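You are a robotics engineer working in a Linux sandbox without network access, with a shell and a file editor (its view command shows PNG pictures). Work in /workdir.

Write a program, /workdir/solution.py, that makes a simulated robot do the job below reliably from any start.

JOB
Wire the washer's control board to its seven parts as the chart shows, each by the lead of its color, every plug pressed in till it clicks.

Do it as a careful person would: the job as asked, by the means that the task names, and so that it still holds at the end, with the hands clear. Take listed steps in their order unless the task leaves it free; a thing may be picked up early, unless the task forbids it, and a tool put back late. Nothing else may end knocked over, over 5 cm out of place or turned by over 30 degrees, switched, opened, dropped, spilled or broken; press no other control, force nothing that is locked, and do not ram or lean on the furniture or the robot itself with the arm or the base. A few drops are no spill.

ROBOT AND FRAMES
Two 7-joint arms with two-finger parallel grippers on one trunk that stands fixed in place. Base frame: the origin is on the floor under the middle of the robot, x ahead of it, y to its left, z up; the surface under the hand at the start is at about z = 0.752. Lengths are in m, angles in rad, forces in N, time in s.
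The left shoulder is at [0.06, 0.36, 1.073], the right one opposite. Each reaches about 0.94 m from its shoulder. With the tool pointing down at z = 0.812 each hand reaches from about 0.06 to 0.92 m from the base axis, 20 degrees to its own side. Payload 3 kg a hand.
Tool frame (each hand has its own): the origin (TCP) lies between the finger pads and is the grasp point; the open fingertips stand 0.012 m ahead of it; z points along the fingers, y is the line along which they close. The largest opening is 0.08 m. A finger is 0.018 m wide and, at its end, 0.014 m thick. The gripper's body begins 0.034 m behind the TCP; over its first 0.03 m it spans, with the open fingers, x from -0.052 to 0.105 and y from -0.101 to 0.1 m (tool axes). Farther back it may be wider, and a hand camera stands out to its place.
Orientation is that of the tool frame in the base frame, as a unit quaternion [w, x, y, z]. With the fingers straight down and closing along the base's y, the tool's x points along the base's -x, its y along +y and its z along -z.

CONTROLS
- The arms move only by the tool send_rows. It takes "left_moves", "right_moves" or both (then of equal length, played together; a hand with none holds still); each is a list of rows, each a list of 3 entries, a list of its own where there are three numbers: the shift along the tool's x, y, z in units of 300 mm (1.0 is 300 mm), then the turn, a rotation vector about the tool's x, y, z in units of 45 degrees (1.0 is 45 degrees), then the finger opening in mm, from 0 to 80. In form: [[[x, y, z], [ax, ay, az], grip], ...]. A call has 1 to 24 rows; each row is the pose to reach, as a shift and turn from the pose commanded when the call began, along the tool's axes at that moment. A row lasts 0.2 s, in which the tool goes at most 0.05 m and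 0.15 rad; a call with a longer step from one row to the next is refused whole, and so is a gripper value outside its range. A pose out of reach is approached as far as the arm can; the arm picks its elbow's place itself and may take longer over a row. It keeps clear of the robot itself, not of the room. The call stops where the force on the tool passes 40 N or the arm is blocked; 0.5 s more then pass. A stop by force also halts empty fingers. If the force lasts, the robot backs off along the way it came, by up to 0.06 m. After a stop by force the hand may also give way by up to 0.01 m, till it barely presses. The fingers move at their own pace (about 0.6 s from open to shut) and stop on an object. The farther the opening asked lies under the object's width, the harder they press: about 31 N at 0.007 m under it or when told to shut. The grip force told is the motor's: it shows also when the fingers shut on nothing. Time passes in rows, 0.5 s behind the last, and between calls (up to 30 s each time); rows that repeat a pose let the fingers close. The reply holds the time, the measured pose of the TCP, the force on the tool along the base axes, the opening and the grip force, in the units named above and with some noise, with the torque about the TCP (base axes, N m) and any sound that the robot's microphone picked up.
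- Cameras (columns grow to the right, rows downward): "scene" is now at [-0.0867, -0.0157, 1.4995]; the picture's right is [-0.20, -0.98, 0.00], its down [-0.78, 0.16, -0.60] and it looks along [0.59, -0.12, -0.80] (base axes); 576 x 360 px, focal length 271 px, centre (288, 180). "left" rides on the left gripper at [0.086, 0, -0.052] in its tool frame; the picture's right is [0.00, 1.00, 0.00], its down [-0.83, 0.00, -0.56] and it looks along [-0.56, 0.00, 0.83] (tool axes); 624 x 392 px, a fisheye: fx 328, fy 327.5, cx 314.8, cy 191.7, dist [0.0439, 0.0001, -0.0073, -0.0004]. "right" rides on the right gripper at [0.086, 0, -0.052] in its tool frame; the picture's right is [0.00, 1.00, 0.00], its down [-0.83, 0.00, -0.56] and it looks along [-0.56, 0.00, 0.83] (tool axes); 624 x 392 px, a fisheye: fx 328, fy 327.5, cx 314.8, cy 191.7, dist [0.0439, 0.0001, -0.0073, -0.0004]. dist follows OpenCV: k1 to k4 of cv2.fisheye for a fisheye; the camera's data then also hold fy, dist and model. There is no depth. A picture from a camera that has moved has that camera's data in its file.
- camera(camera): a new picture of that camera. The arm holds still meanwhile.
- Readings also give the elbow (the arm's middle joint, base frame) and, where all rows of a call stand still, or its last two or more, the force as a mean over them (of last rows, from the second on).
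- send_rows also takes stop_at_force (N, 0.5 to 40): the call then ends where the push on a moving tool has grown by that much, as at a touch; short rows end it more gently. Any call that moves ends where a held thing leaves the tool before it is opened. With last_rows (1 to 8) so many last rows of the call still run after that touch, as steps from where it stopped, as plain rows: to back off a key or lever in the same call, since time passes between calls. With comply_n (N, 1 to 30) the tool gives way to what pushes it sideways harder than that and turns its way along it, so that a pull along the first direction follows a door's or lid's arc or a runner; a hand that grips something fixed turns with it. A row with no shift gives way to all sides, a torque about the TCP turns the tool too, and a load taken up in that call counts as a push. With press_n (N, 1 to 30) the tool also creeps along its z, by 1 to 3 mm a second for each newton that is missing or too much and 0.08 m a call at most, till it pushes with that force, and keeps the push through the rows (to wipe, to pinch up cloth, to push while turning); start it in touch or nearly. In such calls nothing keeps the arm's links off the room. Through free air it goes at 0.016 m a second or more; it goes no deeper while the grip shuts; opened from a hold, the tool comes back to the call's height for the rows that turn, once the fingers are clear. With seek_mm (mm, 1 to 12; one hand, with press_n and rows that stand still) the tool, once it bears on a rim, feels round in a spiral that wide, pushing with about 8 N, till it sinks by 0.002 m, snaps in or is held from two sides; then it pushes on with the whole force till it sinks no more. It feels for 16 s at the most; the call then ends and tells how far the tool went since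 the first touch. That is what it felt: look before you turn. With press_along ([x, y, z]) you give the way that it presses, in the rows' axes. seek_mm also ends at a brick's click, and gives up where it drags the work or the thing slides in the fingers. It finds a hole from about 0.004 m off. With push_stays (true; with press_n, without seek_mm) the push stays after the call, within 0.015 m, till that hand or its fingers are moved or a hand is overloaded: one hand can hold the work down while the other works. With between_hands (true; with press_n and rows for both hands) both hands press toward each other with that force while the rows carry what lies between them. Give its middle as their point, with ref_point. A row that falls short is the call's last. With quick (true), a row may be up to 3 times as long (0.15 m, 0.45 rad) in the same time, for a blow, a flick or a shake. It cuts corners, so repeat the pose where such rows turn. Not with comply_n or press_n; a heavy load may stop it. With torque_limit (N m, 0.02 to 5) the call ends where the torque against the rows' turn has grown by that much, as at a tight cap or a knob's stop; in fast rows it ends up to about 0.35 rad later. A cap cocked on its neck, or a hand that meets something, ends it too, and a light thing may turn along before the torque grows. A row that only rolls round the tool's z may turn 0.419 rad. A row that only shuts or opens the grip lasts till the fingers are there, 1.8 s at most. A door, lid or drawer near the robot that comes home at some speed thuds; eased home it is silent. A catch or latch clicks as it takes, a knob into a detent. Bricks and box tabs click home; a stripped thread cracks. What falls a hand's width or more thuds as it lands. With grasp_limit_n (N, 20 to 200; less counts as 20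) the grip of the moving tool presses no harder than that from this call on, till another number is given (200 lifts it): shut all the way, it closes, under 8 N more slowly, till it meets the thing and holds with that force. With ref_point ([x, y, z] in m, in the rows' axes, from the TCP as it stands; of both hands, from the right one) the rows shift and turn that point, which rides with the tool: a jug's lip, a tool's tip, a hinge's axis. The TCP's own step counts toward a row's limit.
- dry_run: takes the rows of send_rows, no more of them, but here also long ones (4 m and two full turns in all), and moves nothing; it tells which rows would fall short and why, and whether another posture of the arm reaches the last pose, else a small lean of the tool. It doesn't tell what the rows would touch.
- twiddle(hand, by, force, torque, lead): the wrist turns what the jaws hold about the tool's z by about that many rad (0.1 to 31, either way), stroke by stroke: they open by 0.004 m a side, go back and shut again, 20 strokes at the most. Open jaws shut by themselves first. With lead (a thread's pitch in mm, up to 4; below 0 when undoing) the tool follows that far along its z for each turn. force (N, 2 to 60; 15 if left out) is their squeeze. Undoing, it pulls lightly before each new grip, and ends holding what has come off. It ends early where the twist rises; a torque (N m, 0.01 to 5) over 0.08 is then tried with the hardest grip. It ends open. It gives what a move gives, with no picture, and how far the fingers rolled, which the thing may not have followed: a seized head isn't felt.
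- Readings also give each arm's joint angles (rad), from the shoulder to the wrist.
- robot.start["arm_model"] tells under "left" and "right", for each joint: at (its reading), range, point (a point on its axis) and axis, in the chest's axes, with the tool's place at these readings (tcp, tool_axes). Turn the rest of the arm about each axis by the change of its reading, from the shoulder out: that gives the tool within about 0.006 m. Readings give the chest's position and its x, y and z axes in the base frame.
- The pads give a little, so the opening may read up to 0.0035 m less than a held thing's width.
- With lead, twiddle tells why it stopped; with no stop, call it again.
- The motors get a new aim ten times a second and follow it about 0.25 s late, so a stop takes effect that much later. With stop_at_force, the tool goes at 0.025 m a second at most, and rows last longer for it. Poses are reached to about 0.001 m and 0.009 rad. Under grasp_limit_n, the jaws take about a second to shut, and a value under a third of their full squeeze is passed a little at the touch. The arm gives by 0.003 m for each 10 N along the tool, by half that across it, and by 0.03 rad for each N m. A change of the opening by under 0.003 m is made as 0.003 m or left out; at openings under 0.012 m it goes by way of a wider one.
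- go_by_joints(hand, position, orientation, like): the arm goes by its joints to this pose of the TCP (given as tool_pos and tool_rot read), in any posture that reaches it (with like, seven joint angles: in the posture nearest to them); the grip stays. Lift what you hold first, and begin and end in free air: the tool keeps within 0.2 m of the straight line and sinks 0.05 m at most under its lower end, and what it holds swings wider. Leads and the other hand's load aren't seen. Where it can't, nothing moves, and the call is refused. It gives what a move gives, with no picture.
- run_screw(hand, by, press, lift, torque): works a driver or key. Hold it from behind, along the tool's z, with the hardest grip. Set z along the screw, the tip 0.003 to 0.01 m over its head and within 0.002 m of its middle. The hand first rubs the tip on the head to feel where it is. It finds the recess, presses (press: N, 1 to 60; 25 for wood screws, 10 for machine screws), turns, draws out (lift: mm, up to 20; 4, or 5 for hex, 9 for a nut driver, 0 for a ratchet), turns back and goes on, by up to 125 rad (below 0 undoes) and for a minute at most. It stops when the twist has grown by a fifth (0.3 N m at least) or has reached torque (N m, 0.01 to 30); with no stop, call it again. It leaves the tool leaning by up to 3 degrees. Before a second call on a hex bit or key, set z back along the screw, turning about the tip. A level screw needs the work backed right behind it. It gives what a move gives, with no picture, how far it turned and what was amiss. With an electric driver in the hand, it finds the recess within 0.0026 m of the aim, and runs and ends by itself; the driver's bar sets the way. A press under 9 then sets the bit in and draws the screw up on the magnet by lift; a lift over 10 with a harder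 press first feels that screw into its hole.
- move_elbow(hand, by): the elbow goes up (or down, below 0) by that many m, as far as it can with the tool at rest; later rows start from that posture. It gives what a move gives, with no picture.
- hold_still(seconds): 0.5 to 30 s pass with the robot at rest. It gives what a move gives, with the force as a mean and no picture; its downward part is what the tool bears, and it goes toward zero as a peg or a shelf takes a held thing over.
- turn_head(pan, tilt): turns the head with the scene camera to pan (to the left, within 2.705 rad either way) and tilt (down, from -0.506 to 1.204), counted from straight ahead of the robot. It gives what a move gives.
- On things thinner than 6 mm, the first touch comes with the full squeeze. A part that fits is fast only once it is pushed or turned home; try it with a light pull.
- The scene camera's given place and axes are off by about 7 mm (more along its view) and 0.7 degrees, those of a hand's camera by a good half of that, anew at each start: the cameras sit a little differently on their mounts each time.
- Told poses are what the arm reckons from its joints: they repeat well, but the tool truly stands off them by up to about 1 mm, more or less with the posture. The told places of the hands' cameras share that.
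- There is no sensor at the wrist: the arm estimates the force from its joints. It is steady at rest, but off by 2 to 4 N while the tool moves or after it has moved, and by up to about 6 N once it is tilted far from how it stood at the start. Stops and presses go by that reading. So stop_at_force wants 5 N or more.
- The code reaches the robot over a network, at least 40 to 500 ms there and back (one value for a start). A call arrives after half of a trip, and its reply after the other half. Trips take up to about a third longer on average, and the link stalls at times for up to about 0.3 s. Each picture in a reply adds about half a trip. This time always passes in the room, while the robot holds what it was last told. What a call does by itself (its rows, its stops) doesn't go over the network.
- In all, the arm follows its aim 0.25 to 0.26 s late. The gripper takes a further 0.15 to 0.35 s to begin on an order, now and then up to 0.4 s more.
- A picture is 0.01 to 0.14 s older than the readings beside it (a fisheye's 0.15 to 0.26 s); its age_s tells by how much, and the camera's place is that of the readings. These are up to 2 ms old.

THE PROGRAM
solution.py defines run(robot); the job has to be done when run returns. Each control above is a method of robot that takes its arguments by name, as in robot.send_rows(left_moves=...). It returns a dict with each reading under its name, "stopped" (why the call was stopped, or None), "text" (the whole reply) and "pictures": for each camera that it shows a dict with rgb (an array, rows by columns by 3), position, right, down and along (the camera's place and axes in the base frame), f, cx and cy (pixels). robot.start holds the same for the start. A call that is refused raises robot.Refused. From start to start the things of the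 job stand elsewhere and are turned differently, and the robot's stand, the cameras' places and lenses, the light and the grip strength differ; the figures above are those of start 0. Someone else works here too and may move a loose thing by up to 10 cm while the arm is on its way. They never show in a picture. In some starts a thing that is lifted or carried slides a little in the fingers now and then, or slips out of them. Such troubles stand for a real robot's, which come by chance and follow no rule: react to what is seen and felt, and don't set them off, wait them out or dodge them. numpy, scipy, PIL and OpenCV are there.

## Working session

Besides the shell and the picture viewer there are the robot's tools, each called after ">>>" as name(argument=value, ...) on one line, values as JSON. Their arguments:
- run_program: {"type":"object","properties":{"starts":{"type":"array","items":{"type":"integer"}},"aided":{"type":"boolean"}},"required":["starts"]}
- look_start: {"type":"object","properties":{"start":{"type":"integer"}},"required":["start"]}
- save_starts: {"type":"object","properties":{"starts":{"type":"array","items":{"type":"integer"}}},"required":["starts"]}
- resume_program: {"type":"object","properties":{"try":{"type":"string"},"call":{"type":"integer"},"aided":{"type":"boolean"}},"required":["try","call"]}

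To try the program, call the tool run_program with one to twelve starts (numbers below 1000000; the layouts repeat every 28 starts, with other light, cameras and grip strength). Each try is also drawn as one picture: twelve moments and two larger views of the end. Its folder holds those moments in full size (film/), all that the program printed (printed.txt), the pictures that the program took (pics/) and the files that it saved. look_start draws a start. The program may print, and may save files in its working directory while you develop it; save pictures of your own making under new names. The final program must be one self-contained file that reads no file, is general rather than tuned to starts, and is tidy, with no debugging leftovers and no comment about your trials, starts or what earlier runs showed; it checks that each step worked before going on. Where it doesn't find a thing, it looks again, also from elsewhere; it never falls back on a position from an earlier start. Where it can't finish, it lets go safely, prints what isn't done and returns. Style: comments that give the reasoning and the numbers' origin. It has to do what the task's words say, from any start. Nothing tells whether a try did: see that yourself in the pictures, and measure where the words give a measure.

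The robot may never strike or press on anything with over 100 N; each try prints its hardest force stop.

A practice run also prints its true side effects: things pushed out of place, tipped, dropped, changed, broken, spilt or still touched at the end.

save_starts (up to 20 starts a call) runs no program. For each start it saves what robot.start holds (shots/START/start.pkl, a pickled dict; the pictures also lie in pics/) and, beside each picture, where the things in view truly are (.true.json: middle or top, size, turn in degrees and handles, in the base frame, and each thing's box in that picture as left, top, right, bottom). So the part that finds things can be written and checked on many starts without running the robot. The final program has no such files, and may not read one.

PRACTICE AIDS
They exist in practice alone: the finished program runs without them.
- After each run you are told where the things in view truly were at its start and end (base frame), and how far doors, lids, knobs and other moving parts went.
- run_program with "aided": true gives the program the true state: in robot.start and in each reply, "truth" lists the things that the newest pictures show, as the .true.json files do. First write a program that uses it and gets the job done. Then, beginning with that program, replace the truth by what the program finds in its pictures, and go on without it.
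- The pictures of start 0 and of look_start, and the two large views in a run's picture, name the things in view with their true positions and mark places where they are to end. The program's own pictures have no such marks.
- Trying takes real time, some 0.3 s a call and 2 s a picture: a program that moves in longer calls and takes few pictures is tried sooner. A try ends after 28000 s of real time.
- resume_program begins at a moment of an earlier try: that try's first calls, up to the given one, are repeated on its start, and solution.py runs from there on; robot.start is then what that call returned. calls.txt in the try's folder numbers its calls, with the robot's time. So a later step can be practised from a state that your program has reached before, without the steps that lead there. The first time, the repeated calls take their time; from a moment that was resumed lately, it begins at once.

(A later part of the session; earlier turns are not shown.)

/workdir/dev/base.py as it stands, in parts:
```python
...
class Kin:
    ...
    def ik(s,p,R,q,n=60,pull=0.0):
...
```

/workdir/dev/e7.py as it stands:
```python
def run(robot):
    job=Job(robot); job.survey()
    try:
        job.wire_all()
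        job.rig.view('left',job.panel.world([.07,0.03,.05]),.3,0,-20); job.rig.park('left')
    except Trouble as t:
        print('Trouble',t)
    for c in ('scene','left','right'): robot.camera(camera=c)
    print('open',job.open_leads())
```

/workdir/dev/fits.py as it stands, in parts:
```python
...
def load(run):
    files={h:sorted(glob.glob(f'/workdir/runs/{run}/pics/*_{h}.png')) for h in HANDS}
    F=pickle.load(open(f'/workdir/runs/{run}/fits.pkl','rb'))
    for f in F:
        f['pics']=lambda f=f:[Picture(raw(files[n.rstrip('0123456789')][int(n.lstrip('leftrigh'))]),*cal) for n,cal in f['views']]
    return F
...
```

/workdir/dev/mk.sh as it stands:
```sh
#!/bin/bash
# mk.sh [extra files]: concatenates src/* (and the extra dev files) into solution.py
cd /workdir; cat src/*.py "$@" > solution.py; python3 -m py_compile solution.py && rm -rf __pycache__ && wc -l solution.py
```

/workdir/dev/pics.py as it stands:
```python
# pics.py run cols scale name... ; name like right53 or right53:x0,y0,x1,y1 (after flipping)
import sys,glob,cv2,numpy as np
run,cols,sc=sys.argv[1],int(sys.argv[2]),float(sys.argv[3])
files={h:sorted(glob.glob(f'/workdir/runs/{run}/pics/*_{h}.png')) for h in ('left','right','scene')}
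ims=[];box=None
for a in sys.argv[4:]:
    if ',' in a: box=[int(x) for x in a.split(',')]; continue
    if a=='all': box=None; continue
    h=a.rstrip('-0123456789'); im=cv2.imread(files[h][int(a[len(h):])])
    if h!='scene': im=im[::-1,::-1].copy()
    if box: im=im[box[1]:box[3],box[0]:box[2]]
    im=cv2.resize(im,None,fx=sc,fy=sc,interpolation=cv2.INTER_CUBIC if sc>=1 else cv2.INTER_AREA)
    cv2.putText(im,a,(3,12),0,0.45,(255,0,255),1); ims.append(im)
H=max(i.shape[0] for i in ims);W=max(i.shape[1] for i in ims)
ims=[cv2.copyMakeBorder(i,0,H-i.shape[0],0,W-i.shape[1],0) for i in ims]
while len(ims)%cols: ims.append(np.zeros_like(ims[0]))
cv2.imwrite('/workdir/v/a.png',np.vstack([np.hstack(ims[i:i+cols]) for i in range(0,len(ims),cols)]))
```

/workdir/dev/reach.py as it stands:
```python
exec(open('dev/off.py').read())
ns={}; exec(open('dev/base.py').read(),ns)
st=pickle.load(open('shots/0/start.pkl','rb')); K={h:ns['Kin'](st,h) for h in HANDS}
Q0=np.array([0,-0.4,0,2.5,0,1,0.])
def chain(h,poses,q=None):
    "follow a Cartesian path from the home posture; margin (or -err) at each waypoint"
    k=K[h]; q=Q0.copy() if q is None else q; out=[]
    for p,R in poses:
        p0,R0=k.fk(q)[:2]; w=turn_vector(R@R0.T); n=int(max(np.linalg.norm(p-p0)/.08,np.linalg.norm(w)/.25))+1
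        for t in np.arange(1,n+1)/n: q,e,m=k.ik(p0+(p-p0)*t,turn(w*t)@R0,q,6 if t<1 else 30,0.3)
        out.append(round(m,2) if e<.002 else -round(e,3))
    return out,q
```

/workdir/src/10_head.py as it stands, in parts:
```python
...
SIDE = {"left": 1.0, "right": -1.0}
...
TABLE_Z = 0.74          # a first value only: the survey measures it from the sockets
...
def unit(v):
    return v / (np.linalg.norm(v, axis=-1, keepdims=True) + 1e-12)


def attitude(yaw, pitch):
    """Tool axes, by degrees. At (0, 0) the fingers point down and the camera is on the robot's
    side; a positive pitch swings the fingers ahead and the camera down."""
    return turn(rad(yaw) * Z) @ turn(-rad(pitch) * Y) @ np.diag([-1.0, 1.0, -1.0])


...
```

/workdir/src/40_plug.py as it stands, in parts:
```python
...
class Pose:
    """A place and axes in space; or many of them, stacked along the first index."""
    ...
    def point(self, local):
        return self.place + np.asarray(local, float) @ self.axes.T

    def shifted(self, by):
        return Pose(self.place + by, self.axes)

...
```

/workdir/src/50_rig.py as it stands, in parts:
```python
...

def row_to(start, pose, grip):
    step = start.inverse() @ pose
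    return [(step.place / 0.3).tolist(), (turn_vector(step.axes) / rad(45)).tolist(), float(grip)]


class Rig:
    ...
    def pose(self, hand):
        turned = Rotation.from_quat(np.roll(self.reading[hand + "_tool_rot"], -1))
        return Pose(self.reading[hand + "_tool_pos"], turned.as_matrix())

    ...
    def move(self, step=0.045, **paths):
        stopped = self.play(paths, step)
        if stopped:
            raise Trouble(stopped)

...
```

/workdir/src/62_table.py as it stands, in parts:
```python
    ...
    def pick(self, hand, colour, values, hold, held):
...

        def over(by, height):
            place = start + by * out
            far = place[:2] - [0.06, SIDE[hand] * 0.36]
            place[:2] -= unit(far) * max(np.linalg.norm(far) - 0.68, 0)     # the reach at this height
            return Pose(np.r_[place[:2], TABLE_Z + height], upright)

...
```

View /workdir/start0/pics/000_scene.png

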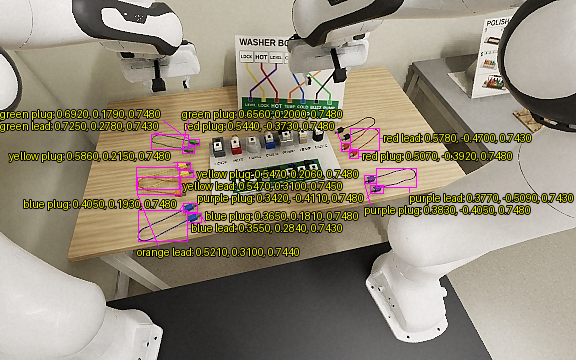

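```bash
cd /workdir && grep -n -B6 -A4 "fell short" runs/016_start12/log.txt | cut -c1-330 | head -50
```

```text
1-   0.0 #0 survey
2-   4.0 #2 holes 13.8
3-   8.4 #4 holes 14.0
4:  17.8 #9    play left miss [ 0.8 22.7 -6.5] [-0.033 -0.016  0.168] [-1.1, -0.3, 0.4] [0.653, 1.127, 0.117, 0.48, 0.169, 1.731, 0.867] the left hand fell short by 0.024 m and 0.17 rad
5-  56.3 #32 calibrate [ 0.5548 -0.1005  0.7395  0.0002]
6-  83.1 #45 lying ('left', 0.08, 0.33) [(0.0, 'orange', [0.555, 0.196, 5.024]), (0.0, 'orange', [0.595, 0.208, 5.001]), (0.0, 'blue', [0.48, 0.184, 4.604]), (0.0, 'blue', [0.438, 0.188, 4.576]), (1.0, 'yellow', [0.636, 0.235, 4.686]), (1.61, 'green', [0.719, 0.239, 5.062]), (2.0, 'yellow', [0.677, 0.225, 4.712]), (2.61, 'green'
7-  83.1 #46 plan ('yellow', array([0.6356, 0.2351, 4.6864]), array([0.006 , 0.0166, 0.7854])) dry runs 1
8-  83.1 #46 pick left yellow [0.6356 0.2351 4.6864] [0.006  0.0166 0.7854]
--
28- 215.6 #117 lying ('right', 0.08, -0.33) [(0.0, 'purple', [0.501, -0.387, 1.681]), (0.0, 'purple', [0.459, -0.392, 1.7]), (1.0, 'red', [0.587, -0.403, 2.118]), (1.0, 'red', [0.623, -0.385, 2.053]), (1.0, 'black', [0.716, -0.394, 1.034]), (2.0, 'black', [0.679, -0.373, 0.965])]
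29- 215.6 #118 plan ('red', array([ 0.5868, -0.4034,  2.1179]), array([0.006 , 0.0166, 0.7854])) dry runs 1
30- 215.6 #118 pick right red [ 0.5868 -0.4034  2.1179] [0.006  0.0166 0.7854]
31- 215.6 #118 take right red [ 0.5868 -0.4034  2.1179]
32- 220.3 #120    fit take ['right11'] 0.91 start [ 0.5868 -0.4034  2.1179] -> [ 0.5863 -0.4033  2.1348]
33- 225.9 #123    shut right 15.4
34: 232.9 #126    play right miss [-11.1  16.6  -0.8] [-0.004 -0.001 -0.001] [-0.6, -2.7, 0.6] [-0.447, 1.016, -0.058, 0.433, 0.513, 2.248, 0.768] the right hand fell short by 0.020 m and 0.00 rad
35: 232.9 #126  TROUBLE in pick : the right hand fell short by 0.020 m and 0.00 rad
36- 250.6 #135 lying ('right', 0.08, -0.33) [(0.0, 'purple', [0.501, -0.387, 1.681]), (0.0, 'purple', [0.46, -0.392, 1.681]), (1.5, 'black', [0.679, -0.372, 1.349]), (1.5, 'black', [0.703, -0.388, 1.166]), (1.78, 'red', [0.993, -0.438, 3.141]), (2.38, 'red', [0.64, -0.428, 3.135])]
37- 250.6 #136 plan ('black', array([ 0.6793, -0.3716,  1.3487]), array([0.006 , 0.0166, 0.7854])) dry runs 1
38- 250.6 #136 pick right black [ 0.6793 -0.3716  1.3487] [0.006  0.0166 0.7854]
39- 250.6 #136 take right black [ 0.6793 -0.3716  1.3487]
```

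```bash
cd /workdir && cat > /tmp/t.py <<'E'
exec(open('dev/reach.py').read())
sh=np.array([0.06,0.36,1.073])
for name,R in (('up',attitude(60,-40)),('g',attitude(90,-45)),('g2',attitude(130,-45)),('g3',attitude(50,-45)),('g4',attitude(-90,-45)),('d',attitude(0,0)),('f',attitude(0,45))):
  for z in (.88,1.0,1.1,1.2):
    for y in (0.3,0.55):
        last=None
        for x in np.arange(0.5,1.0,0.01):
            p=np.array([x,y,z]); 
            if last is None: o,q=chain('left',[(p,R)])
            else:
                q,e,m=K['left'].ik(p,R,q,30,0.3); o=[m if e<.002 else -e]
            if o[0]<0: break
            last=p
        if last is not None: print(name,z,y,'x',round(last[0],2),'wrist',round(np.linalg.norm(last-0.21*R[:,2]-sh),3),end=' | ')
        else: print(name,z,y,'none',end=' | ')
    print()
E
python3 /tmp/t.py
```

```text
up 0.88 0.3 x 0.79 wrist 0.8 | up 0.88 0.55 x 0.72 wrist 0.79 | 
up 1.0 0.3 x 0.78 wrist 0.794 | up 1.0 0.55 x 0.71 wrist 0.785 | 
up 1.1 0.3 x 0.76 wrist 0.792 | up 1.1 0.55 x 0.69 wrist 0.785 | 
up 1.2 0.3 x 0.72 wrist 0.784 | up 1.2 0.55 x 0.64 wrist 0.772 | 
g 0.88 0.3 x 0.86 wrist 0.806 | g 0.88 0.55 x 0.79 wrist 0.806 | 
g 1.0 0.3 x 0.86 wrist 0.808 | g 1.0 0.55 x 0.78 wrist 0.799 | 
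g 1.1 0.3 x 0.84 wrist 0.804 | g 1.1 0.55 x 0.76 wrist 0.797 | 
g 1.2 0.3 x 0.81 wrist 0.804 | g 1.2 0.55 x 0.72 wrist 0.791 | 
g2 0.88 0.3 x 0.94 wrist 0.788 | g2 0.88 0.55 x 0.89 wrist 0.796 | 
g2 1.0 0.3 x 0.95 wrist 0.8 | g2 1.0 0.55 x 0.89 wrist 0.798 | 
g2 1.1 0.3 x 0.93 wrist 0.796 | g2 1.1 0.55 x 0.88 wrist 0.805 | 
g2 1.2 0.3 x 0.9 wrist 0.796 | g2 1.2 0.55 x 0.85 wrist 0.807 | 
g3 0.88 0.3 x 0.76 wrist 0.799 | g3 0.88 0.55 x 0.69 wrist 0.788 | 
g3 1.0 0.3 x 0.75 wrist 0.791 | g3 1.0 0.55 x 0.68 wrist 0.781 | 
g3 1.1 0.3 x 0.73 wrist 0.787 | g3 1.1 0.55 x 0.65 wrist 0.77 | 
g3 1.2 0.3 x 0.69 wrist 0.778 | g3 1.2 0.55 x 0.61 wrist 0.765 | 
g4 0.88 0.3 x 0.84 wrist 0.809 | g4 0.88 0.55 x 0.86 wrist 0.802 | 
g4 1.0 0.3 x 0.83 wrist 0.801 | g4 1.0 0.55 x 0.86 wrist 0.805 | 
g4 1.1 0.3 x 0.81 wrist 0.798 | g4 1.1 0.55 x 0.84 wrist 0.801 | 
g4 1.2 0.3 x 0.78 wrist 0.799 | g4 1.2 0.55 x 0.81 wrist 0.8 | 
d 0.88 0.3 x 0.86 wrist 0.802 | d 0.88 0.55 x 0.84 wrist 0.803 | 
d 1.0 0.3 x 0.85 wrist 0.804 | d 1.0 0.55 x 0.83 wrist 0.805 | 
d 1.1 0.3 x 0.82 wrist 0.798 | d 1.1 0.55 x 0.8 wrist 0.8 | 
d 1.2 0.3 x 0.78 wrist 0.797 | d 1.2 0.55 x 0.76 wrist 0.8 | 
f 0.88 0.3 none | f 0.88 0.55 x 0.95 wrist 0.767 | 
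f 1.0 0.3 x 0.98 wrist 0.778 | f 1.0 0.55 x 0.96 wrist 0.779 | 
f 1.1 0.3 x 0.97 wrist 0.784 | f 1.1 0.55 x 0.95 wrist 0.785 | 
f 1.2 0.3 x 0.95 wrist 0.793 | f 1.2 0.55 x 0.93 wrist 0.795 | 
```

```bash
cd /workdir && python3 - <<'E'
import re
p='src/50_rig.py'; s=open(p).read()
if 'def within_reach' not in s:
    s=s.replace('''def row_to(start''','''def within_reach(hand, pose):
    """The pose, drawn in at its height as far as needed. By the arm's model, the wrist (0.21 m
    behind the TCP) gets 0.76 m from the shoulder in every attitude."""
    wrist = pose.point([0, 0, -0.21]) - [0.06, SIDE[hand] * 0.36, 1.073]
    level = wrist * [1, 1, 0]
    return pose.shifted(-unit(level) * max(np.linalg.norm(level) - np.sqrt(0.76 ** 2 - wrist[2] ** 2), 0))


def row_to(start''')
    open(p,'w').write(s)
p='src/62_table.py'; s=open(p).read()
i=s.index('        def over(by, height)')
s=s[:i]+'''        def over(by, height, axes=upright):
            return within_reach(hand, Pose(np.r_[(start + by * out)[:2], TABLE_Z + height], axes))

        rig.move(0.025, **{hand: [over(0.05, 0.14, rig.pose(hand).axes), over(0.09, 0.25), over(0.09, 0.355)]})
        rig.move(0.02, **{hand: [over(0.2, 0.36)]})
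        rig.move(0.03, **{hand: [over(0.12, 0.46)]})
'''
open(p,'w').write(s)
E
dev/mk.sh dev/debug.py dev/e7.py
```

```text
1073 solution.py
```

>>> run_program(starts=[0,4,5,6,7,9])

```text
start 0: the program ran to its end; ended at 1434 s after 645 calls; force stops 0; side effects: wb black lead b is still touched; picture: runs/017_start0/film.png
truly, at the start (base frame, m): yellow lead middle [0.547, 0.31, 0.745]; yellow plug middle [0.547, 0.206, 0.748], turned -78.0 degrees; yellow plug middle [0.586, 0.215, 0.748], turned -138.0 degrees; red lead middle [0.578, -0.47, 0.743]; red plug middle [0.507, -0.392, 0.748], turned -65.0 degrees; red plug middle [0.544, -0.373, 0.748], turned -66.0 degrees; purple lead middle [0.377, -0.509, 0.743]; purple plug middle [0.342, -0.411, 0.748], turned -82.0 degrees; purple plug middle [0.383, -0.405, 0.748], turned -79.0 degrees; blue lead middle [0.355, 0.284, 0.743]; blue plug middle [0.365, 0.181, 0.748], turned -75.0 degrees; blue plug middle [0.405, 0.193, 0.748], turned -72.0 degrees; green lead middle [0.725, 0.278, 0.743]; green plug middle [0.656, 0.2, 0.748], turned -119.0 degrees; green plug middle [0.692, 0.179, 0.748], turned -123.0 degrees; orange lead middle [0.521, 0.31, 0.744]
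truly, at the end (base frame, m): yellow lead middle [0.546, 0.013, 0.802]; yellow plug middle [0.61, 0.086, 0.804], turned 0.0 degrees; yellow plug middle [0.455, -0.016, 0.784], turned 180.0 degrees; red lead middle [0.551, -0.046, 0.808]; red plug middle [0.455, -0.058, 0.784], turned 0.0 degrees; red plug middle [0.61, 0.024, 0.804], turned -179.0 degrees; purple lead middle [0.524, -0.039, 0.806]; purple plug middle [0.455, 0.026, 0.784], turned 0.0 degrees; purple plug middle [0.61, -0.038, 0.804], turned 180.0 degrees; blue lead middle [0.544, -0.158, 0.814]; blue plug middle [0.61, -0.1, 0.804], turned 0.0 degrees; blue plug middle [0.455, -0.142, 0.784], turned -180.0 degrees; green lead middle [0.529, -0.163, 0.799]; green plug middle [0.455, -0.226, 0.784], turned -180.0 degrees; green plug middle [0.61, -0.162, 0.804], turned 0.0 degrees; orange lead middle [0.551, -0.137, 0.831]
Trouble gave up
open ['black']

start 4: the program ran to its end; ended at 1210 s after 585 calls; force stops 0; side effects: none; picture: runs/017_start4/film.png
truly, at the start (base frame, m): yellow lead middle [0.461, 0.43, 0.743]; yellow plug middle [0.442, 0.328, 0.748], turned -88.0 degrees; yellow plug middle [0.484, 0.329, 0.748], turned -86.0 degrees; red lead middle [0.39, -0.33, 0.743]; red plug middle [0.386, -0.226, 0.748], turned -101.0 degrees; red plug middle [0.427, -0.232, 0.748], turned -103.0 degrees; purple lead middle [0.309, -0.33, 0.743]; purple plug middle [0.295, -0.228, 0.748], turned -94.0 degrees; purple plug middle [0.337, -0.23, 0.748], turned -91.0 degrees; blue lead middle [0.324, 0.434, 0.744]; blue plug middle [0.265, 0.35, 0.748], turned -146.0 degrees; blue plug middle [0.303, 0.332, 0.748], turned -129.0 degrees; green lead middle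 [0.58, 0.415, 0.743]; green plug middle [0.532, 0.323, 0.748], turned -104.0 degrees; green plug middle [0.573, 0.311, 0.748], turned -108.0 degrees; orange lead middle [0.367, 0.438, 0.744]
truly, at the end (base frame, m): yellow lead middle [0.421, 0.208, 0.802]; yellow plug middle [0.355, 0.134, 0.784], turned -179.0 degrees; yellow plug middle [0.51, 0.236, 0.804], turned 0.0 degrees; red lead middle [0.425, 0.162, 0.806]; red plug middle [0.51, 0.174, 0.804], turned 180.0 degrees; red plug middle [0.355, 0.092, 0.784], turned 0.0 degrees; purple lead middle [0.447, 0.181, 0.829]; purple plug middle [0.51, 0.111, 0.804], turned 180.0 degrees; purple plug middle [0.355, 0.176, 0.785], turned 0.0 degrees; blue lead middle [0.426, 0.06, 0.802]; blue plug middle [0.355, 0.008, 0.784], turned 180.0 degrees; blue plug middle [0.51, 0.05, 0.804], turned 0.0 degrees; green lead middle [0.425, -0.014, 0.801]; green plug middle [0.355, -0.076, 0.784], turned -180.0 degrees; green plug middle [0.51, -0.012, 0.804], turned 0.0 degrees; orange lead middle [0.412, -0.037, 0.824]
open []

start 5: the program ran to its end; ended at 1248 s after 568 calls; force stops 0; side effects: none; picture: runs/017_start5/film.png
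truly, at the start (base frame, m): yellow lead middle [0.602, 0.398, 0.743]; yellow plug middle [0.537, 0.317, 0.748], turned -117.0 degrees; yellow plug middle [0.574, 0.298, 0.748], turned -115.0 degrees; red lead middle [0.461, -0.37, 0.743]; red plug middle [0.489, -0.27, 0.748], turned -120.0 degrees; red plug middle [0.526, -0.289, 0.748], turned -121.0 degrees; purple lead middle [0.358, -0.408, 0.743]; purple plug middle [0.36, -0.304, 0.748], turned -103.0 degrees; purple plug middle [0.401, -0.313, 0.748], turned -100.0 degrees; blue lead middle [0.391, 0.365, 0.743]; blue plug middle [0.371, 0.263, 0.748], turned -92.0 degrees; blue plug middle [0.413, 0.263, 0.748], turned -89.0 degrees; green lead middle [0.72, 0.33, 0.743]; green plug middle [0.722, 0.226, 0.748], turned -76.0 degrees; green plug middle [0.762, 0.236, 0.748], turned -80.0 degrees; orange lead middle [0.467, 0.377, 0.743]
truly, at the end (base frame, m): yellow lead middle [0.549, 0.107, 0.808]; yellow plug middle [0.61, 0.186, 0.804], turned 0.0 degrees; yellow plug middle [0.455, 0.084, 0.784], turned -180.0 degrees; red lead middle [0.553, 0.06, 0.818]; red plug middle [0.455, 0.042, 0.784], turned 0.0 degrees; red plug middle [0.61, 0.124, 0.804], turned 180.0 degrees; purple lead middle [0.546, 0.132, 0.824]; purple plug middle [0.61, 0.062, 0.804], turned -180.0 degrees; purple plug middle [0.455, 0.126, 0.784], turned 0.0 degrees; blue lead middle [0.528, 0.008, 0.801]; blue plug middle [0.455, -0.042, 0.784], turned -180.0 degrees; blue plug middle [0.61, 0.0, 0.804], turned 0.0 degrees; green lead middle [0.547, -0.122, 0.802]; green plug middle [0.61, -0.062, 0.804], turned 0.0 degrees; green plug middle [0.455, -0.126, 0.784], turned -180.0 degrees; orange lead middle [0.549,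 -0.047, 0.799]
open []

start 6: the program ran to its end; ended at 1100 s after 592 calls; force stops 0; side effects: none; picture: runs/017_start6/film.png
truly, at the start (base frame, m): yellow lead middle [0.567, 0.379, 0.743]; yellow plug middle [0.535, 0.28, 0.748], turned -96.0 degrees; yellow plug middle [0.577, 0.276, 0.748], turned -94.0 degrees; red lead middle [0.506, -0.414, 0.743]; red plug middle [0.487, -0.312, 0.748], turned -94.0 degrees; red plug middle [0.529, -0.313, 0.748], turned -95.0 degrees; purple lead middle [0.362, -0.315, 0.743]; purple plug middle [0.341, -0.213, 0.748], turned -90.0 degrees; purple plug middle [0.383, -0.213, 0.748], turned -87.0 degrees; blue lead middle [0.365, 0.4, 0.743]; blue plug middle [0.359, 0.296, 0.748], turned -84.0 degrees; blue plug middle [0.401, 0.302, 0.748], turned -81.0 degrees; green lead middle [0.737, 0.364, 0.743]; green plug middle [0.711, 0.264, 0.748], turned -92.0 degrees; green plug middle [0.753, 0.262, 0.748], turned -96.0 degrees; orange lead middle [0.48, 0.393, 0.743]
truly, at the end (base frame, m): yellow lead middle [0.545, 0.111, 0.802]; yellow plug middle [0.61, 0.186, 0.804], turned 0.0 degrees; yellow plug middle [0.455, 0.084, 0.784], turned 180.0 degrees; red lead middle [0.526, 0.111, 0.807]; red plug middle [0.61, 0.124, 0.804], turned -180.0 degrees; red plug middle [0.455, 0.042, 0.784], turned 0.0 degrees; purple lead middle [0.527, 0.062, 0.807]; purple plug middle [0.455, 0.126, 0.784], turned 0.0 degrees; purple plug middle [0.61, 0.062, 0.804], turned -180.0 degrees; blue lead middle [0.527, 0.013, 0.805]; blue plug middle [0.455, -0.042, 0.784], turned -180.0 degrees; blue plug middle [0.61, 0.0, 0.804], turned -1.0 degrees; green lead middle [0.547, -0.123,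 0.804]; green plug middle [0.61, -0.062, 0.804], turned 0.0 degrees; green plug middle [0.455, -0.126, 0.784], turned -180.0 degrees; orange lead middle [0.55, -0.043, 0.802]
open []

start 7: the program ran to its end; ended at 195 s after 124 calls; force stops 0; side effects: wb yellow lead a is still touched; picture: runs/017_start7/film.png
truly, at the start (base frame, m): yellow lead middle [0.73, 0.367, 0.743]; yellow plug middle [0.69, 0.271, 0.748], turned -100.0 degrees; yellow plug middle [0.732, 0.263, 0.748], turned -98.0 degrees; red lead middle [0.651, -0.404, 0.743]; red plug middle [0.619, -0.305, 0.748], turned -86.0 degrees; red plug middle [0.661, -0.3, 0.748], turned -87.0 degrees; purple lead middle [0.507, -0.261, 0.743]; purple plug middle [0.489, -0.159, 0.748], turned -92.0 degrees; purple plug middle [0.531, -0.16, 0.748], turned -89.0 degrees; blue lead middle [0.549, 0.376, 0.745]; blue plug middle [0.498, 0.285, 0.748], turned -103.0 degrees; blue plug middle [0.535, 0.274, 0.748], turned -107.0 degrees; green lead middle [0.869, 0.384, 0.743]; green plug middle [0.816, 0.295, 0.748], turned -108.0 degrees; green plug middle [0.856, 0.281, 0.748], turned -112.0 degrees; orange lead middle [0.575, 0.369, 0.745]
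truly, at the end (base frame, m): yellow lead middle [0.697, 0.193, 0.915]; yellow plug middle [0.679, 0.211, 0.983], turned 90.0 degrees; yellow plug middle [0.76, 0.186, 0.804], turned 0.0 degrees; red lead middle [0.651, -0.404, 0.743]; red plug middle [0.619, -0.305, 0.748], turned -86.0 degrees; red plug middle [0.661, -0.3, 0.748], turned -87.0 degrees; purple lead middle [0.507, -0.261, 0.743]; purple plug middle [0.489, -0.159, 0.748], turned -92.0 degrees; purple plug middle [0.531, -0.16, 0.748], turned -89.0 degrees; blue lead middle [0.549, 0.376, 0.745]; blue plug middle [0.498, 0.285, 0.748], turned -103.0 degrees; blue plug middle [0.535, 0.274, 0.748], turned -107.0 degrees; green lead middle [0.869, 0.384, 0.743]; green plug middle [0.816, 0.295, 0.748], turned -108.0 degrees; green plug middle [0.856, 0.281, 0.748], turned -112.0 degrees; orange lead middle [0.575, 0.369, 0.745]
Trouble gave up
open ['red', 'orange', 'yellow', 'green', 'blue', 'purple', 'black']

start 9: the program ran to its end; ended at 1043 s after 517 calls; force stops 0; side effects: wb black lead b is still touched; picture: runs/017_start9/film.png
truly, at the start (base frame, m): yellow lead middle [0.642, 0.315, 0.743]; yellow plug middle [0.595, 0.223, 0.748], turned -105.0 degrees; yellow plug middle [0.635, 0.212, 0.748], turned -103.0 degrees; red lead middle [0.57, -0.489, 0.743]; red plug middle [0.56, -0.386, 0.748], turned -99.0 degrees; red plug middle [0.602, -0.391, 0.748], turned -100.0 degrees; purple lead middle [0.459, -0.424, 0.743]; purple plug middle [0.399, -0.339, 0.748], turned -66.0 degrees; purple plug middle [0.437, -0.322, 0.748], turned -63.0 degrees; blue lead middle [0.391, 0.288, 0.743]; blue plug middle [0.399, 0.184, 0.748], turned -77.0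 degrees; blue plug middle [0.439, 0.195, 0.748], turned -74.0 degrees; green lead middle [0.721, 0.315, 0.743]; green plug middle [0.699, 0.214, 0.748], turned -89.0 degrees; green plug middle [0.741, 0.213, 0.748], turned -93.0 degrees; orange lead middle [0.507, 0.319, 0.743]
truly, at the end (base frame, m): yellow lead middle [0.599, 0.007, 0.81]; yellow plug middle [0.66, 0.086, 0.804], turned 0.0 degrees; yellow plug middle [0.505, -0.016, 0.784], turned -180.0 degrees; red lead middle [0.565, 0.015, 0.831]; red plug middle [0.66, 0.024, 0.804], turned 180.0 degrees; red plug middle [0.505, -0.058, 0.784], turned 0.0 degrees; purple lead middle [0.457, -0.424, 0.743]; purple plug middle [0.388, -0.344, 0.748], turned -63.0 degrees; purple plug middle [0.437, -0.322, 0.748], turned -63.0 degrees; blue lead middle [0.58, -0.089, 0.802]; blue plug middle [0.505, -0.142, 0.784], turned -180.0 degrees; blue plug middle [0.66, -0.1, 0.804], turned 0.0 degrees; green lead middle [0.576, -0.163, 0.802]; green plug middle [0.505, -0.226, 0.784], turned 180.0 degrees; green plug middle [0.66, -0.162, 0.804], turned 0.0 degrees; orange lead middle [0.574, -0.184, 0.806]
Trouble gave up
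open ['purple', 'black']
```

View /workdir/runs/017_start5/film.png

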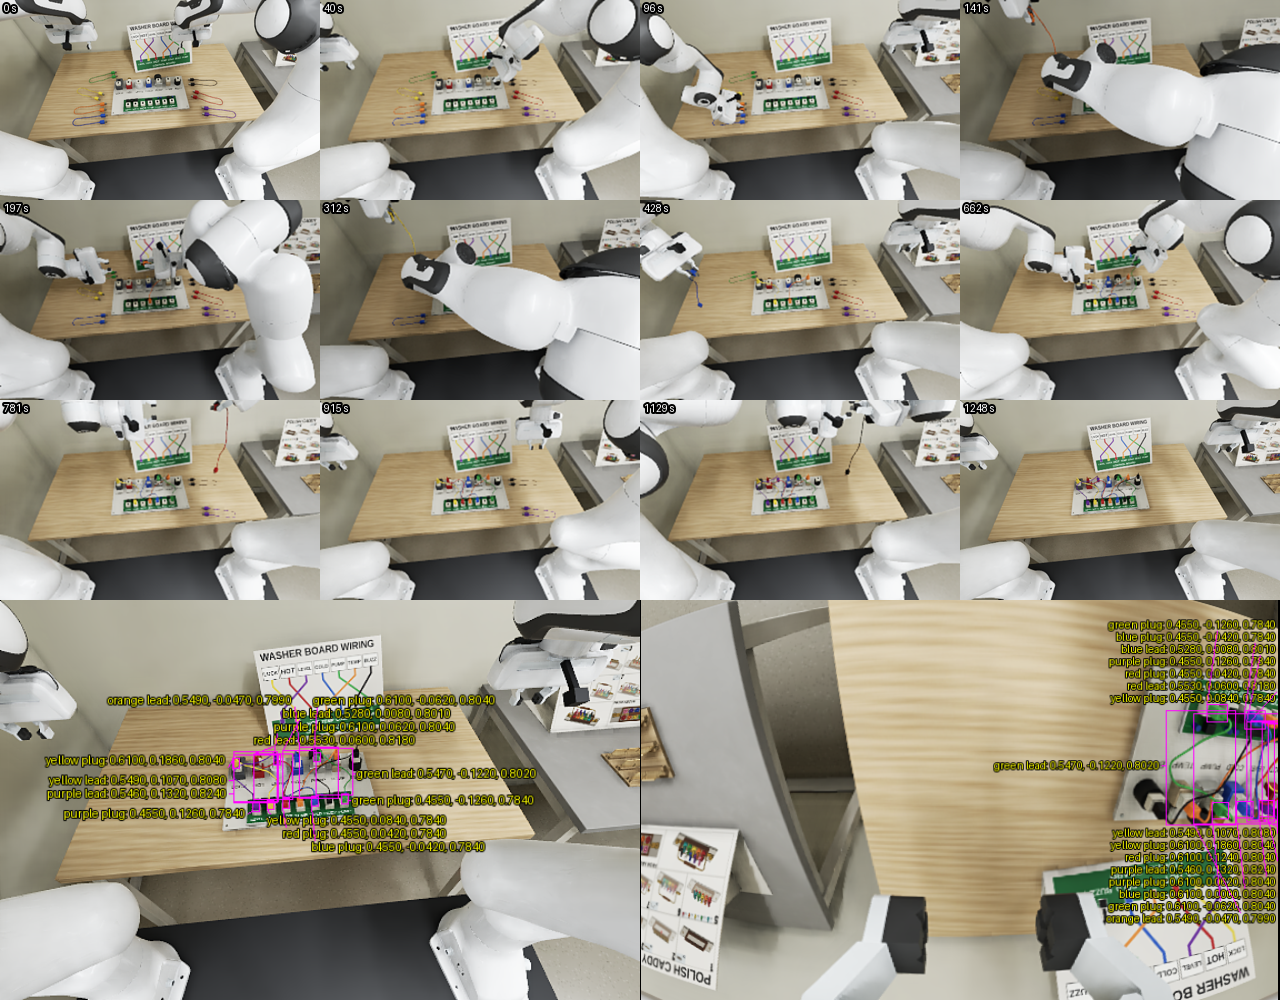

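```bash
cd /workdir; for s in 0 4 5 6 7 9; do echo == $s; grep -E "TROUBLE|ELBOW|thud|pop" runs/017_start$s/log.txt | cut -c1-150 | awk '{k=$0; sub(/^ *[0-9.]+ #[0-9]+ +/,"",k); if(k!=last) print; last=k}' | head -24; done
```

```text
== 0
1220.0 #530  TROUBLE in catch : the left hand fell short by 0.003 m and 1.09 rad
1244.7 #542  TROUBLE in catch : the hanging plug was missed
1431.1 #641  TROUBLE in wire : gave up
== 4
 161.4 #85  TROUBLE in insert : the left hand fell short by 0.011 m and 0.00 rad
 477.1 #235  TROUBLE in insert : the plug did not click
 675.0 #329  TROUBLE in insert : the right hand fell short by 0.010 m and 1.11 rad
 853.6 #417  TROUBLE in insert : the plug did not click
== 5
== 6
 699.8 #378  TROUBLE in catch : the hanging plug was missed
 807.9 #436  TROUBLE in take : something lies in the fingers' way
 807.9 #436  TROUBLE in pick : something lies in the fingers' way
== 7
 177.1 #102  TROUBLE in insert : the right hand fell short by 0.009 m and 1.10 rad
 179.0 #104  TROUBLE in insert : the right hand fell short by 0.141 m and 1.60 rad
 194.3 #120  TROUBLE in wire : gave up
== 9
 893.5 #430  TROUBLE in take : something lies in the fingers' way
 893.5 #430  TROUBLE in pick : something lies in the fingers' way
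1021.0 #495  TROUBLE in insert : the left hand fell short by 0.010 m and 1.12 rad
1023.2 #497  TROUBLE in insert : the left hand fell short by 0.141 m and 1.61 rad
1041.3 #513  TROUBLE in wire : gave up
```

```bash
cd /workdir && echo 7; sed -n '/ #88 /,/ #106 /p' runs/017_start7/log.txt | cut -c1-260 | head -30; echo 4;  grep -B5 -A6 "1.11 rad" runs/017_start4/log.txt | cut -c1-260 | head -20; echo 0; sed -n '/ #52[0-9] /,/ #56[0-9] /p' runs/017_start0/log.txt | cut -c1-230 | head -40
```

```text
7
4
 651.8 #317    fit straighten ['left39', 'right29'] 0.58 start [0.0126 0.0099 0.9076] -> [0.0108 0.007  0.9492]
 657.1 #320    shut left 10.8
 662.6 #323    shut right 15.4
 663.8 #324    shut right 15.4
 667.4 #326 insert right blue
 675.0 #329    play right miss [ 74.6  63.4 140.6] [ 0.292  0.297 -1.549] [-0.4, 2.0, -0.1] [0.169, 0.07, 0.665, 2.295, 0.41, 0.552, 2.07] the right hand fell short by 0.010 m and 1.11 rad
 675.0 #329  TROUBLE in insert : the right hand fell short by 0.010 m and 1.11 rad
 675.0 #329 insert right blue
 687.8 #335    send_rows ['r'] stopped: stopped in row 5 (right hand): TOUCH heard: None [-0. -1. -2.] [0. 1. 2.] []
 687.8 #335    play right miss [ 0.4 -0.3 10.5] [-0.002 -0.    -0.004]
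 691.3 #336    send_rows ['r'] stopped: stopped in row 8 (right hand): SANK heard: snap [-0. -0. -2.] [-1.  1.  1.] ['the right tool went since the first touch: [0.0001, 0.0001, -0.0079]']
 702.4 #341    go_by_joints [] stopped: None heard: None [-1.  0. -2.] [0. 2. 0.] []
 704.3 #343 lying ('left', 0.08, 0.33) []
0
1198.5 #520    fit straighten ['left54', 'right48'] 0.49 start [0.0126 0.0099 0.9076] -> [0.0099 0.0088 0.9715]
1204.9 #523    shut right 10.9
1210.9 #526    shut left 16.0
1212.3 #527    shut left 16.0
1216.5 #529 catch right black
1220.0 #530    play left miss [0.7 2.5 0. ] [0.007 0.104 3.131] [0.0, 0.3, -0.7] [-2.356, 0.278, 2.857, 1.881, -0.017, 1.497, 2.073] the left hand fell short by 0.003 m and 1.09 rad
1220.0 #530    play right miss [ 0.6 -0.5  0.2] [-0.004  0.     0.001] [-5.4, 0.3, -3.9] [0.63, -0.489, -0.08, 2.78, 0.752, 0.246, -1.007] the left hand fell short by 0.003 m and 1.09 rad
1220.0 #530  TROUBLE in catch : the left hand fell short by 0.003 m and 1.09 rad
1220.0 #530 catch right black
1232.7 #536    fit catch ['right49', 'right50'] 0.43 start [0.4046 0.1025 1.0315 0.     0.     0.    ] -> [ 0.4072  0.1121  1.0286  0.0584 -0.4027 -0.1562]
1232.7 #536    fit catch ['right49', 'right50'] 0.46 start [0.4046 0.1025 1.0315 0.7854 0.     0.    ] -> [ 0.4038  0.1139  1.0318  0.863  -0.2123  0.2754]
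1235.9 #538    fit catch ['right49', 'right50', 'right51'] 0.31 start [ 0.4038  0.1139  1.0318  0.863  -0.2123  0.2754] -> [ 0.4035  0.1142  1.0317  0.9235 -0.1804  0.3039]
1241.0 #540    shut right 0.0
1244.7 #542  TROUBLE in catch : the hanging plug was missed
1244.7 #542 catch right black
1252.9 #547    fit catch ['right52', 'right53'] 0.45 start [0.5396 0.0635 1.0345 0.     0.     0.    ] -> [ 0.5439  0.0677  1.0335  0.0316 -0.3283 -0.1005]
1252.9 #547    fit catch ['right52', 'right53'] 0.43 start [0.5396 0.0635 1.0345 0.7854 0.     0.    ] -> [ 0.5399  0.0659  1.0347  1.4989 -0.4729  0.1916]
1255.5 #549    fit catch ['right52', 'right53', 'right54'] 0.3 start [ 0.5439  0.0677  1.0335  0.0316 -0.3283 -0.1005] -> [ 0.5446  0.0677  1.0335  0.0834 -0.34   -0.1421]
1260.4 #551    shut right 0.0
1264.1 #553  TROUBLE in catch : the hanging plug was missed
1264.1 #553 catch right black
1272.7 #558    fit catch ['right55', 'right56'] 0.41 start [0.4046 0.1025 1.0315 0.     0.     0.    ] -> [ 0.4062  0.1094  1.027  -0.0367 -0.2294 -0.0917]
1272.7 #558    fit catch ['right55', 'right56'] 0.41 start [0.4046 0.1025 1.0315 0.7854 0.     0.    ] -> [ 0.408   0.1119  1.0292  0.0718 -0.5161 -0.1569]
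1275.5 #560    fit catch ['right55', 'right56', 'right57'] 0.26 start [ 0.4062  0.1094  1.027  -0.0367 -0.2294 -0.0917] -> [ 0.4074  0.1127  1.0272 -0.0553 -0.1948 -0.11  ]
```

```bash
cd /workdir && python3 - <<'E'
import pickle,numpy as np
st=pickle.load(open('shots/0/start.pkl','rb'))
for h in ('left','right'):
    m=st['arm_model'][h]
    js=m['joints'] if 'joints' in m else m
    print(h,[ (j['at'],j['range']) for j in js] if isinstance(js,list) else m)
E
grep -n -B12 -A3 "1.10 rad" runs/017_start7/log.txt | cut -c1-260 | head -30; grep -n -B3 -A3 "1.12 rad" runs/017_start9/log.txt | cut -c1-260 | head -8; sed -n 1,59p dev/base.py | grep -n -A28 "class Kin"
```

```text
left {'at': [0.20141, 0.31905, 0.09861, 1.79647, -0.0356, 1.028, 0.31259], 'range': [[-2.86234, 2.86234], [-1.72788, 1.72788], [-2.86234, 2.86234], [0.10472, 3.03687], [-2.86234, 2.86234], [-0.57596, 3.12414], [-3.64774, 2.07694]], 'point': [[0.06, 0.36, 0.0], [0.06, 0.36, 0.0], [0.1571, 0.3402, 0.3001], [0.2319, 0.3166, 0.2743], [0.586, 0.2049, 0.1465], [0.586, 0.2049, 0.1465], [0.6697, 0.1777, 0.0395]], 'axis': [[0.0, 0.0, -1.0], [0.2, 0.9798, 0.0], [-0.3073, 0.0627, -0.9495], [0.2906, 0.9563, -0.0309], [-0.8144, 0.2642, 0.5166], [0.3083, 0.9513, -0.0004], [0.0002, 0.0003, 1.0]], 'slides': [False, False, False, False, False, False, False], 'tcp': [0.6697, 0.1777, -0.0605], 'tool_axes': [[-1.0, 0.0008, 0.0002], [0.0008, 1.0, -0.0003], [-0.0002, -0.0003, -1.0]]}
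right {'at': [0.1028, -0.20001, 0.11118, 2.30191, 0.02566, 1.0383, 0.19949], 'range': [[-2.86234, 2.86234], [-1.72788, 1.72788], [-2.86234, 2.86234], [0.10472, 3.03687], [-2.86234, 2.86234], [-0.57596, 3.12414], [-3.64774, 2.07694]], 'point': [[0.06, -0.36, 0.0], [0.06, -0.36, 0.0], [-0.0024, -0.3664, 0.3097], [0.0765, -0.3491, 0.326], [0.4415, -0.2734, 0.2022], [0.4415, -0.2734, 0.2022], [0.5278, -0.2561, 0.0952]], 'axis': [[0.0, 0.0, 1.0], [-0.1026, 0.9947, 0.0], [-0.1976, -0.0204, 0.9801], [-0.2101, 0.9774, -0.022], [0.8447, 0.1701, -0.5075], [-0.1974, 0.9803, 0.0001], [0.0002, 0.0001, -1.0]], 'slides': [False, False, False, False, False, False, False], 'tcp': [0.5278, -0.2561, -0.0048], 'tool_axes': [[-1.0, 0.0007, -0.0002], [0.0007, 1.0, 0.0001], [0.0002, 0.0001, -1.0]]}
21- 126.5 #76    shut right 16.0
22- 126.5 #76 insert left yellow
23- 135.7 #81    send_rows ['l'] stopped: stopped in row 7 (left hand): TOUCH heard: None [1. 0. 2.] [-1.  1.  1.] []
24- 135.7 #81    play left miss [0.5 0.  7.4] [ 0.     0.    -0.009]
25- 141.9 #82    send_rows ['l'] stopped: stopped in row 8 (left hand): SANK heard: snap [-0. -0.  3.] [-2.  0.  2.] ['the left tool went since the first touch: [-0.0003, -0.0002, -0.0052]']
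26- 145.5 #84 straighten right yellow [0.6793 0.2159 1.0197]
27- 153.9 #89    fit straighten ['left17', 'right11'] 0.5 start [0.0126 0.0099 0.9076] -> [0.0099 0.0085 0.8348]
28- 158.7 #92    shut left 10.9
29- 163.6 #95    shut right 15.2
30- 164.7 #96    shut right 15.2
31- 168.0 #98 insert right yellow
32- 173.9 #101    go_by_joints [] stopped: None heard: None [ 2. -0.  1.] [-1.  2.  1.] []
33: 177.1 #102    play right miss [ 73.9 124.5 140.4] [ 0.261  0.257 -1.56 ] [-0.3, 1.4, 1.6] [0.946, 1.22, -0.883, 0.562, 1.1, 1.381, 2.065] the right hand fell short by 0.009 m and 1.10 rad
34: 177.1 #102  TROUBLE in insert : the right hand fell short by 0.009 m and 1.10 rad
35- 177.1 #102 insert right yellow
36- 179.0 #104    play right miss [ 74.5 123.9 140.3] [ 0.261  0.257 -1.56 ] [-1.0, 1.3, 1.4] [0.944, 1.22, -0.881, 0.562, 1.1, 1.381, 2.065] the right hand fell short by 0.141 m and 1.60 rad
37- 179.0 #104  TROUBLE in insert : the right hand fell short by 0.141 m and 1.60 rad
201-1008.0 #489    shut left 15.6
202-1009.2 #490    shut left 15.6
203-1012.8 #492 insert left black
204:1021.0 #495    play left miss [  74.3 -122.5  141.1] [-0.324  0.322  1.55 ] [0.6, -0.4, -0.7] [1.314, 1.26, -1.223, 0.82, 1.466, 1.33, 2.079] the left hand fell short by 0.010 m and 1.12 rad
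205:1021.0 #495  TROUBLE in insert : the left hand fell short by 0.010 m and 1.12 rad
206-1021.0 #495 insert left black
207-1023.2 #497    play left miss [  74.8 -122.2  141.2] [-0.324  0.32   1.549] [0.7, -0.4, -0.8] [1.314, 1.26, -1.223, 0.822, 1.466, 1.33, 2.079] the left hand fell short by 0.141 m and 1.61 rad
208-1023.2 #497  TROUBLE in insert : the left hand fell short by 0.141 m and 1.61 rad
38:class Kin:
39-    def __init__(s,start,h):
40-        m=start['arm_model'][h]; s.at=np.array(m['at']); s.lim=np.array(m['range'])
41-        s.pt=np.array(m['point'])+start['chest position']; s.ax=np.array(m['axis']); s.ax/=np.linalg.norm(s.ax,axis=1)[:,None]
42-        s.tcp=np.array(m['tcp'])+start['chest position']; s.R=np.array(m['tool_axes']).T
43-        s.K=[np.cross(np.eye(3),a) for a in s.ax]
44-    def fk(s,q):
45-        R=np.eye(3);t=np.zeros(3);P=[];A=[]
46-        for i in range(7):
47-            P.append(R@s.pt[i]+t);A.append(R@s.ax[i])
48-            d=q[i]-s.at[i];K=s.K[i];Ri=np.eye(3)+np.sin(d)*K+(1-np.cos(d))*K@K
49-            t=t+R@(s.pt[i]-Ri@s.pt[i]);R=R@Ri
50-        return R@s.tcp+t,R@s.R,np.array(P),np.array(A)
51-    def ik(s,p,R,q,n=60,pull=0.0):
52-        q=np.array(q,float);mid=s.lim.mean(1);half=(s.lim[:,1]-s.lim[:,0])/2
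53-        for it in range(n):
54-            p0,R0,P,A=s.fk(q);e=np.r_[p-p0,0.3*Rot.from_matrix(R@R0.T).as_rotvec()]
55-            J=np.vstack([np.cross(A,p0-P).T,0.3*A.T]);Ji=J.T@np.linalg.inv(J@J.T+1e-4*np.eye(6))
56-            m=half-abs(q-mid); g=-np.sign(q-mid)*np.clip(0.6-m,0,None)*pull*(it<n-8)
57-            dq=Ji@e+(np.eye(7)-Ji@J)@g;dq*=min(1,0.3/(abs(dq).max()+1e-9))
58-            q=np.clip(q+dq,s.lim[:,0],s.lim[:,1])
59-        return q,np.linalg.norm(e),(half-abs(q-mid)).min()
```

```bash
cd /workdir && grep -n "black" runs/017_start0/log.txt | grep -v fit | cut -c1-200 | head -24; python3 dev/pics.py 017_start0 3 0.6 right49 right50 right51 right52 right53 right54
```

```text
131: 790.5 #346 lying ('right', 0.08, -0.33) [(0.0, 'red', [0.51, -0.398, 2.126]), (0.0, 'purple', [0.383, -0.412, 1.727]), (0.0, 'purple', [0.342, -0.418, 1.741]), (0.0, 'black', [0.594, -0.398, 1.90
163: 973.9 #421 lying ('right', 0.08, -0.33) [(0.0, 'purple', [0.384, -0.412, 1.736]), (0.0, 'purple', [0.343, -0.418, 1.725]), (0.0, 'black', [0.594, -0.399, 1.918]), (0.0, 'black', [0.632, -0.386, 1
198:1129.3 #491 lying ('right', 0.08, -0.33) [(0.0, 'black', [0.593, -0.399, 1.934]), (0.0, 'black', [0.632, -0.386, 1.899])]
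199:1129.3 #492 plan ('black', array([ 0.5932, -0.3988,  1.9339]), None) dry runs 1
200:1129.3 #492 pick right black [ 0.5932 -0.3988  1.9339]
201:1129.3 #492 take right black [ 0.5932 -0.3988  1.9339]
206:1156.0 #501 wire black
207:1156.0 #501 catch left black
213:1189.7 #515 straighten left black [0.4846 0.1395 1.26  ]
218:1216.5 #529 catch right black
222:1220.0 #530 catch right black
228:1244.7 #542 catch right black
234:1264.1 #553 catch right black
240:1283.6 #564 catch right black
246:1304.7 #575 catch right black
252:1325.6 #586 catch right black
258:1346.1 #597 catch right black
264:1366.2 #608 catch right black
270:1388.6 #619 catch right black
276:1411.3 #630 catch right black
```

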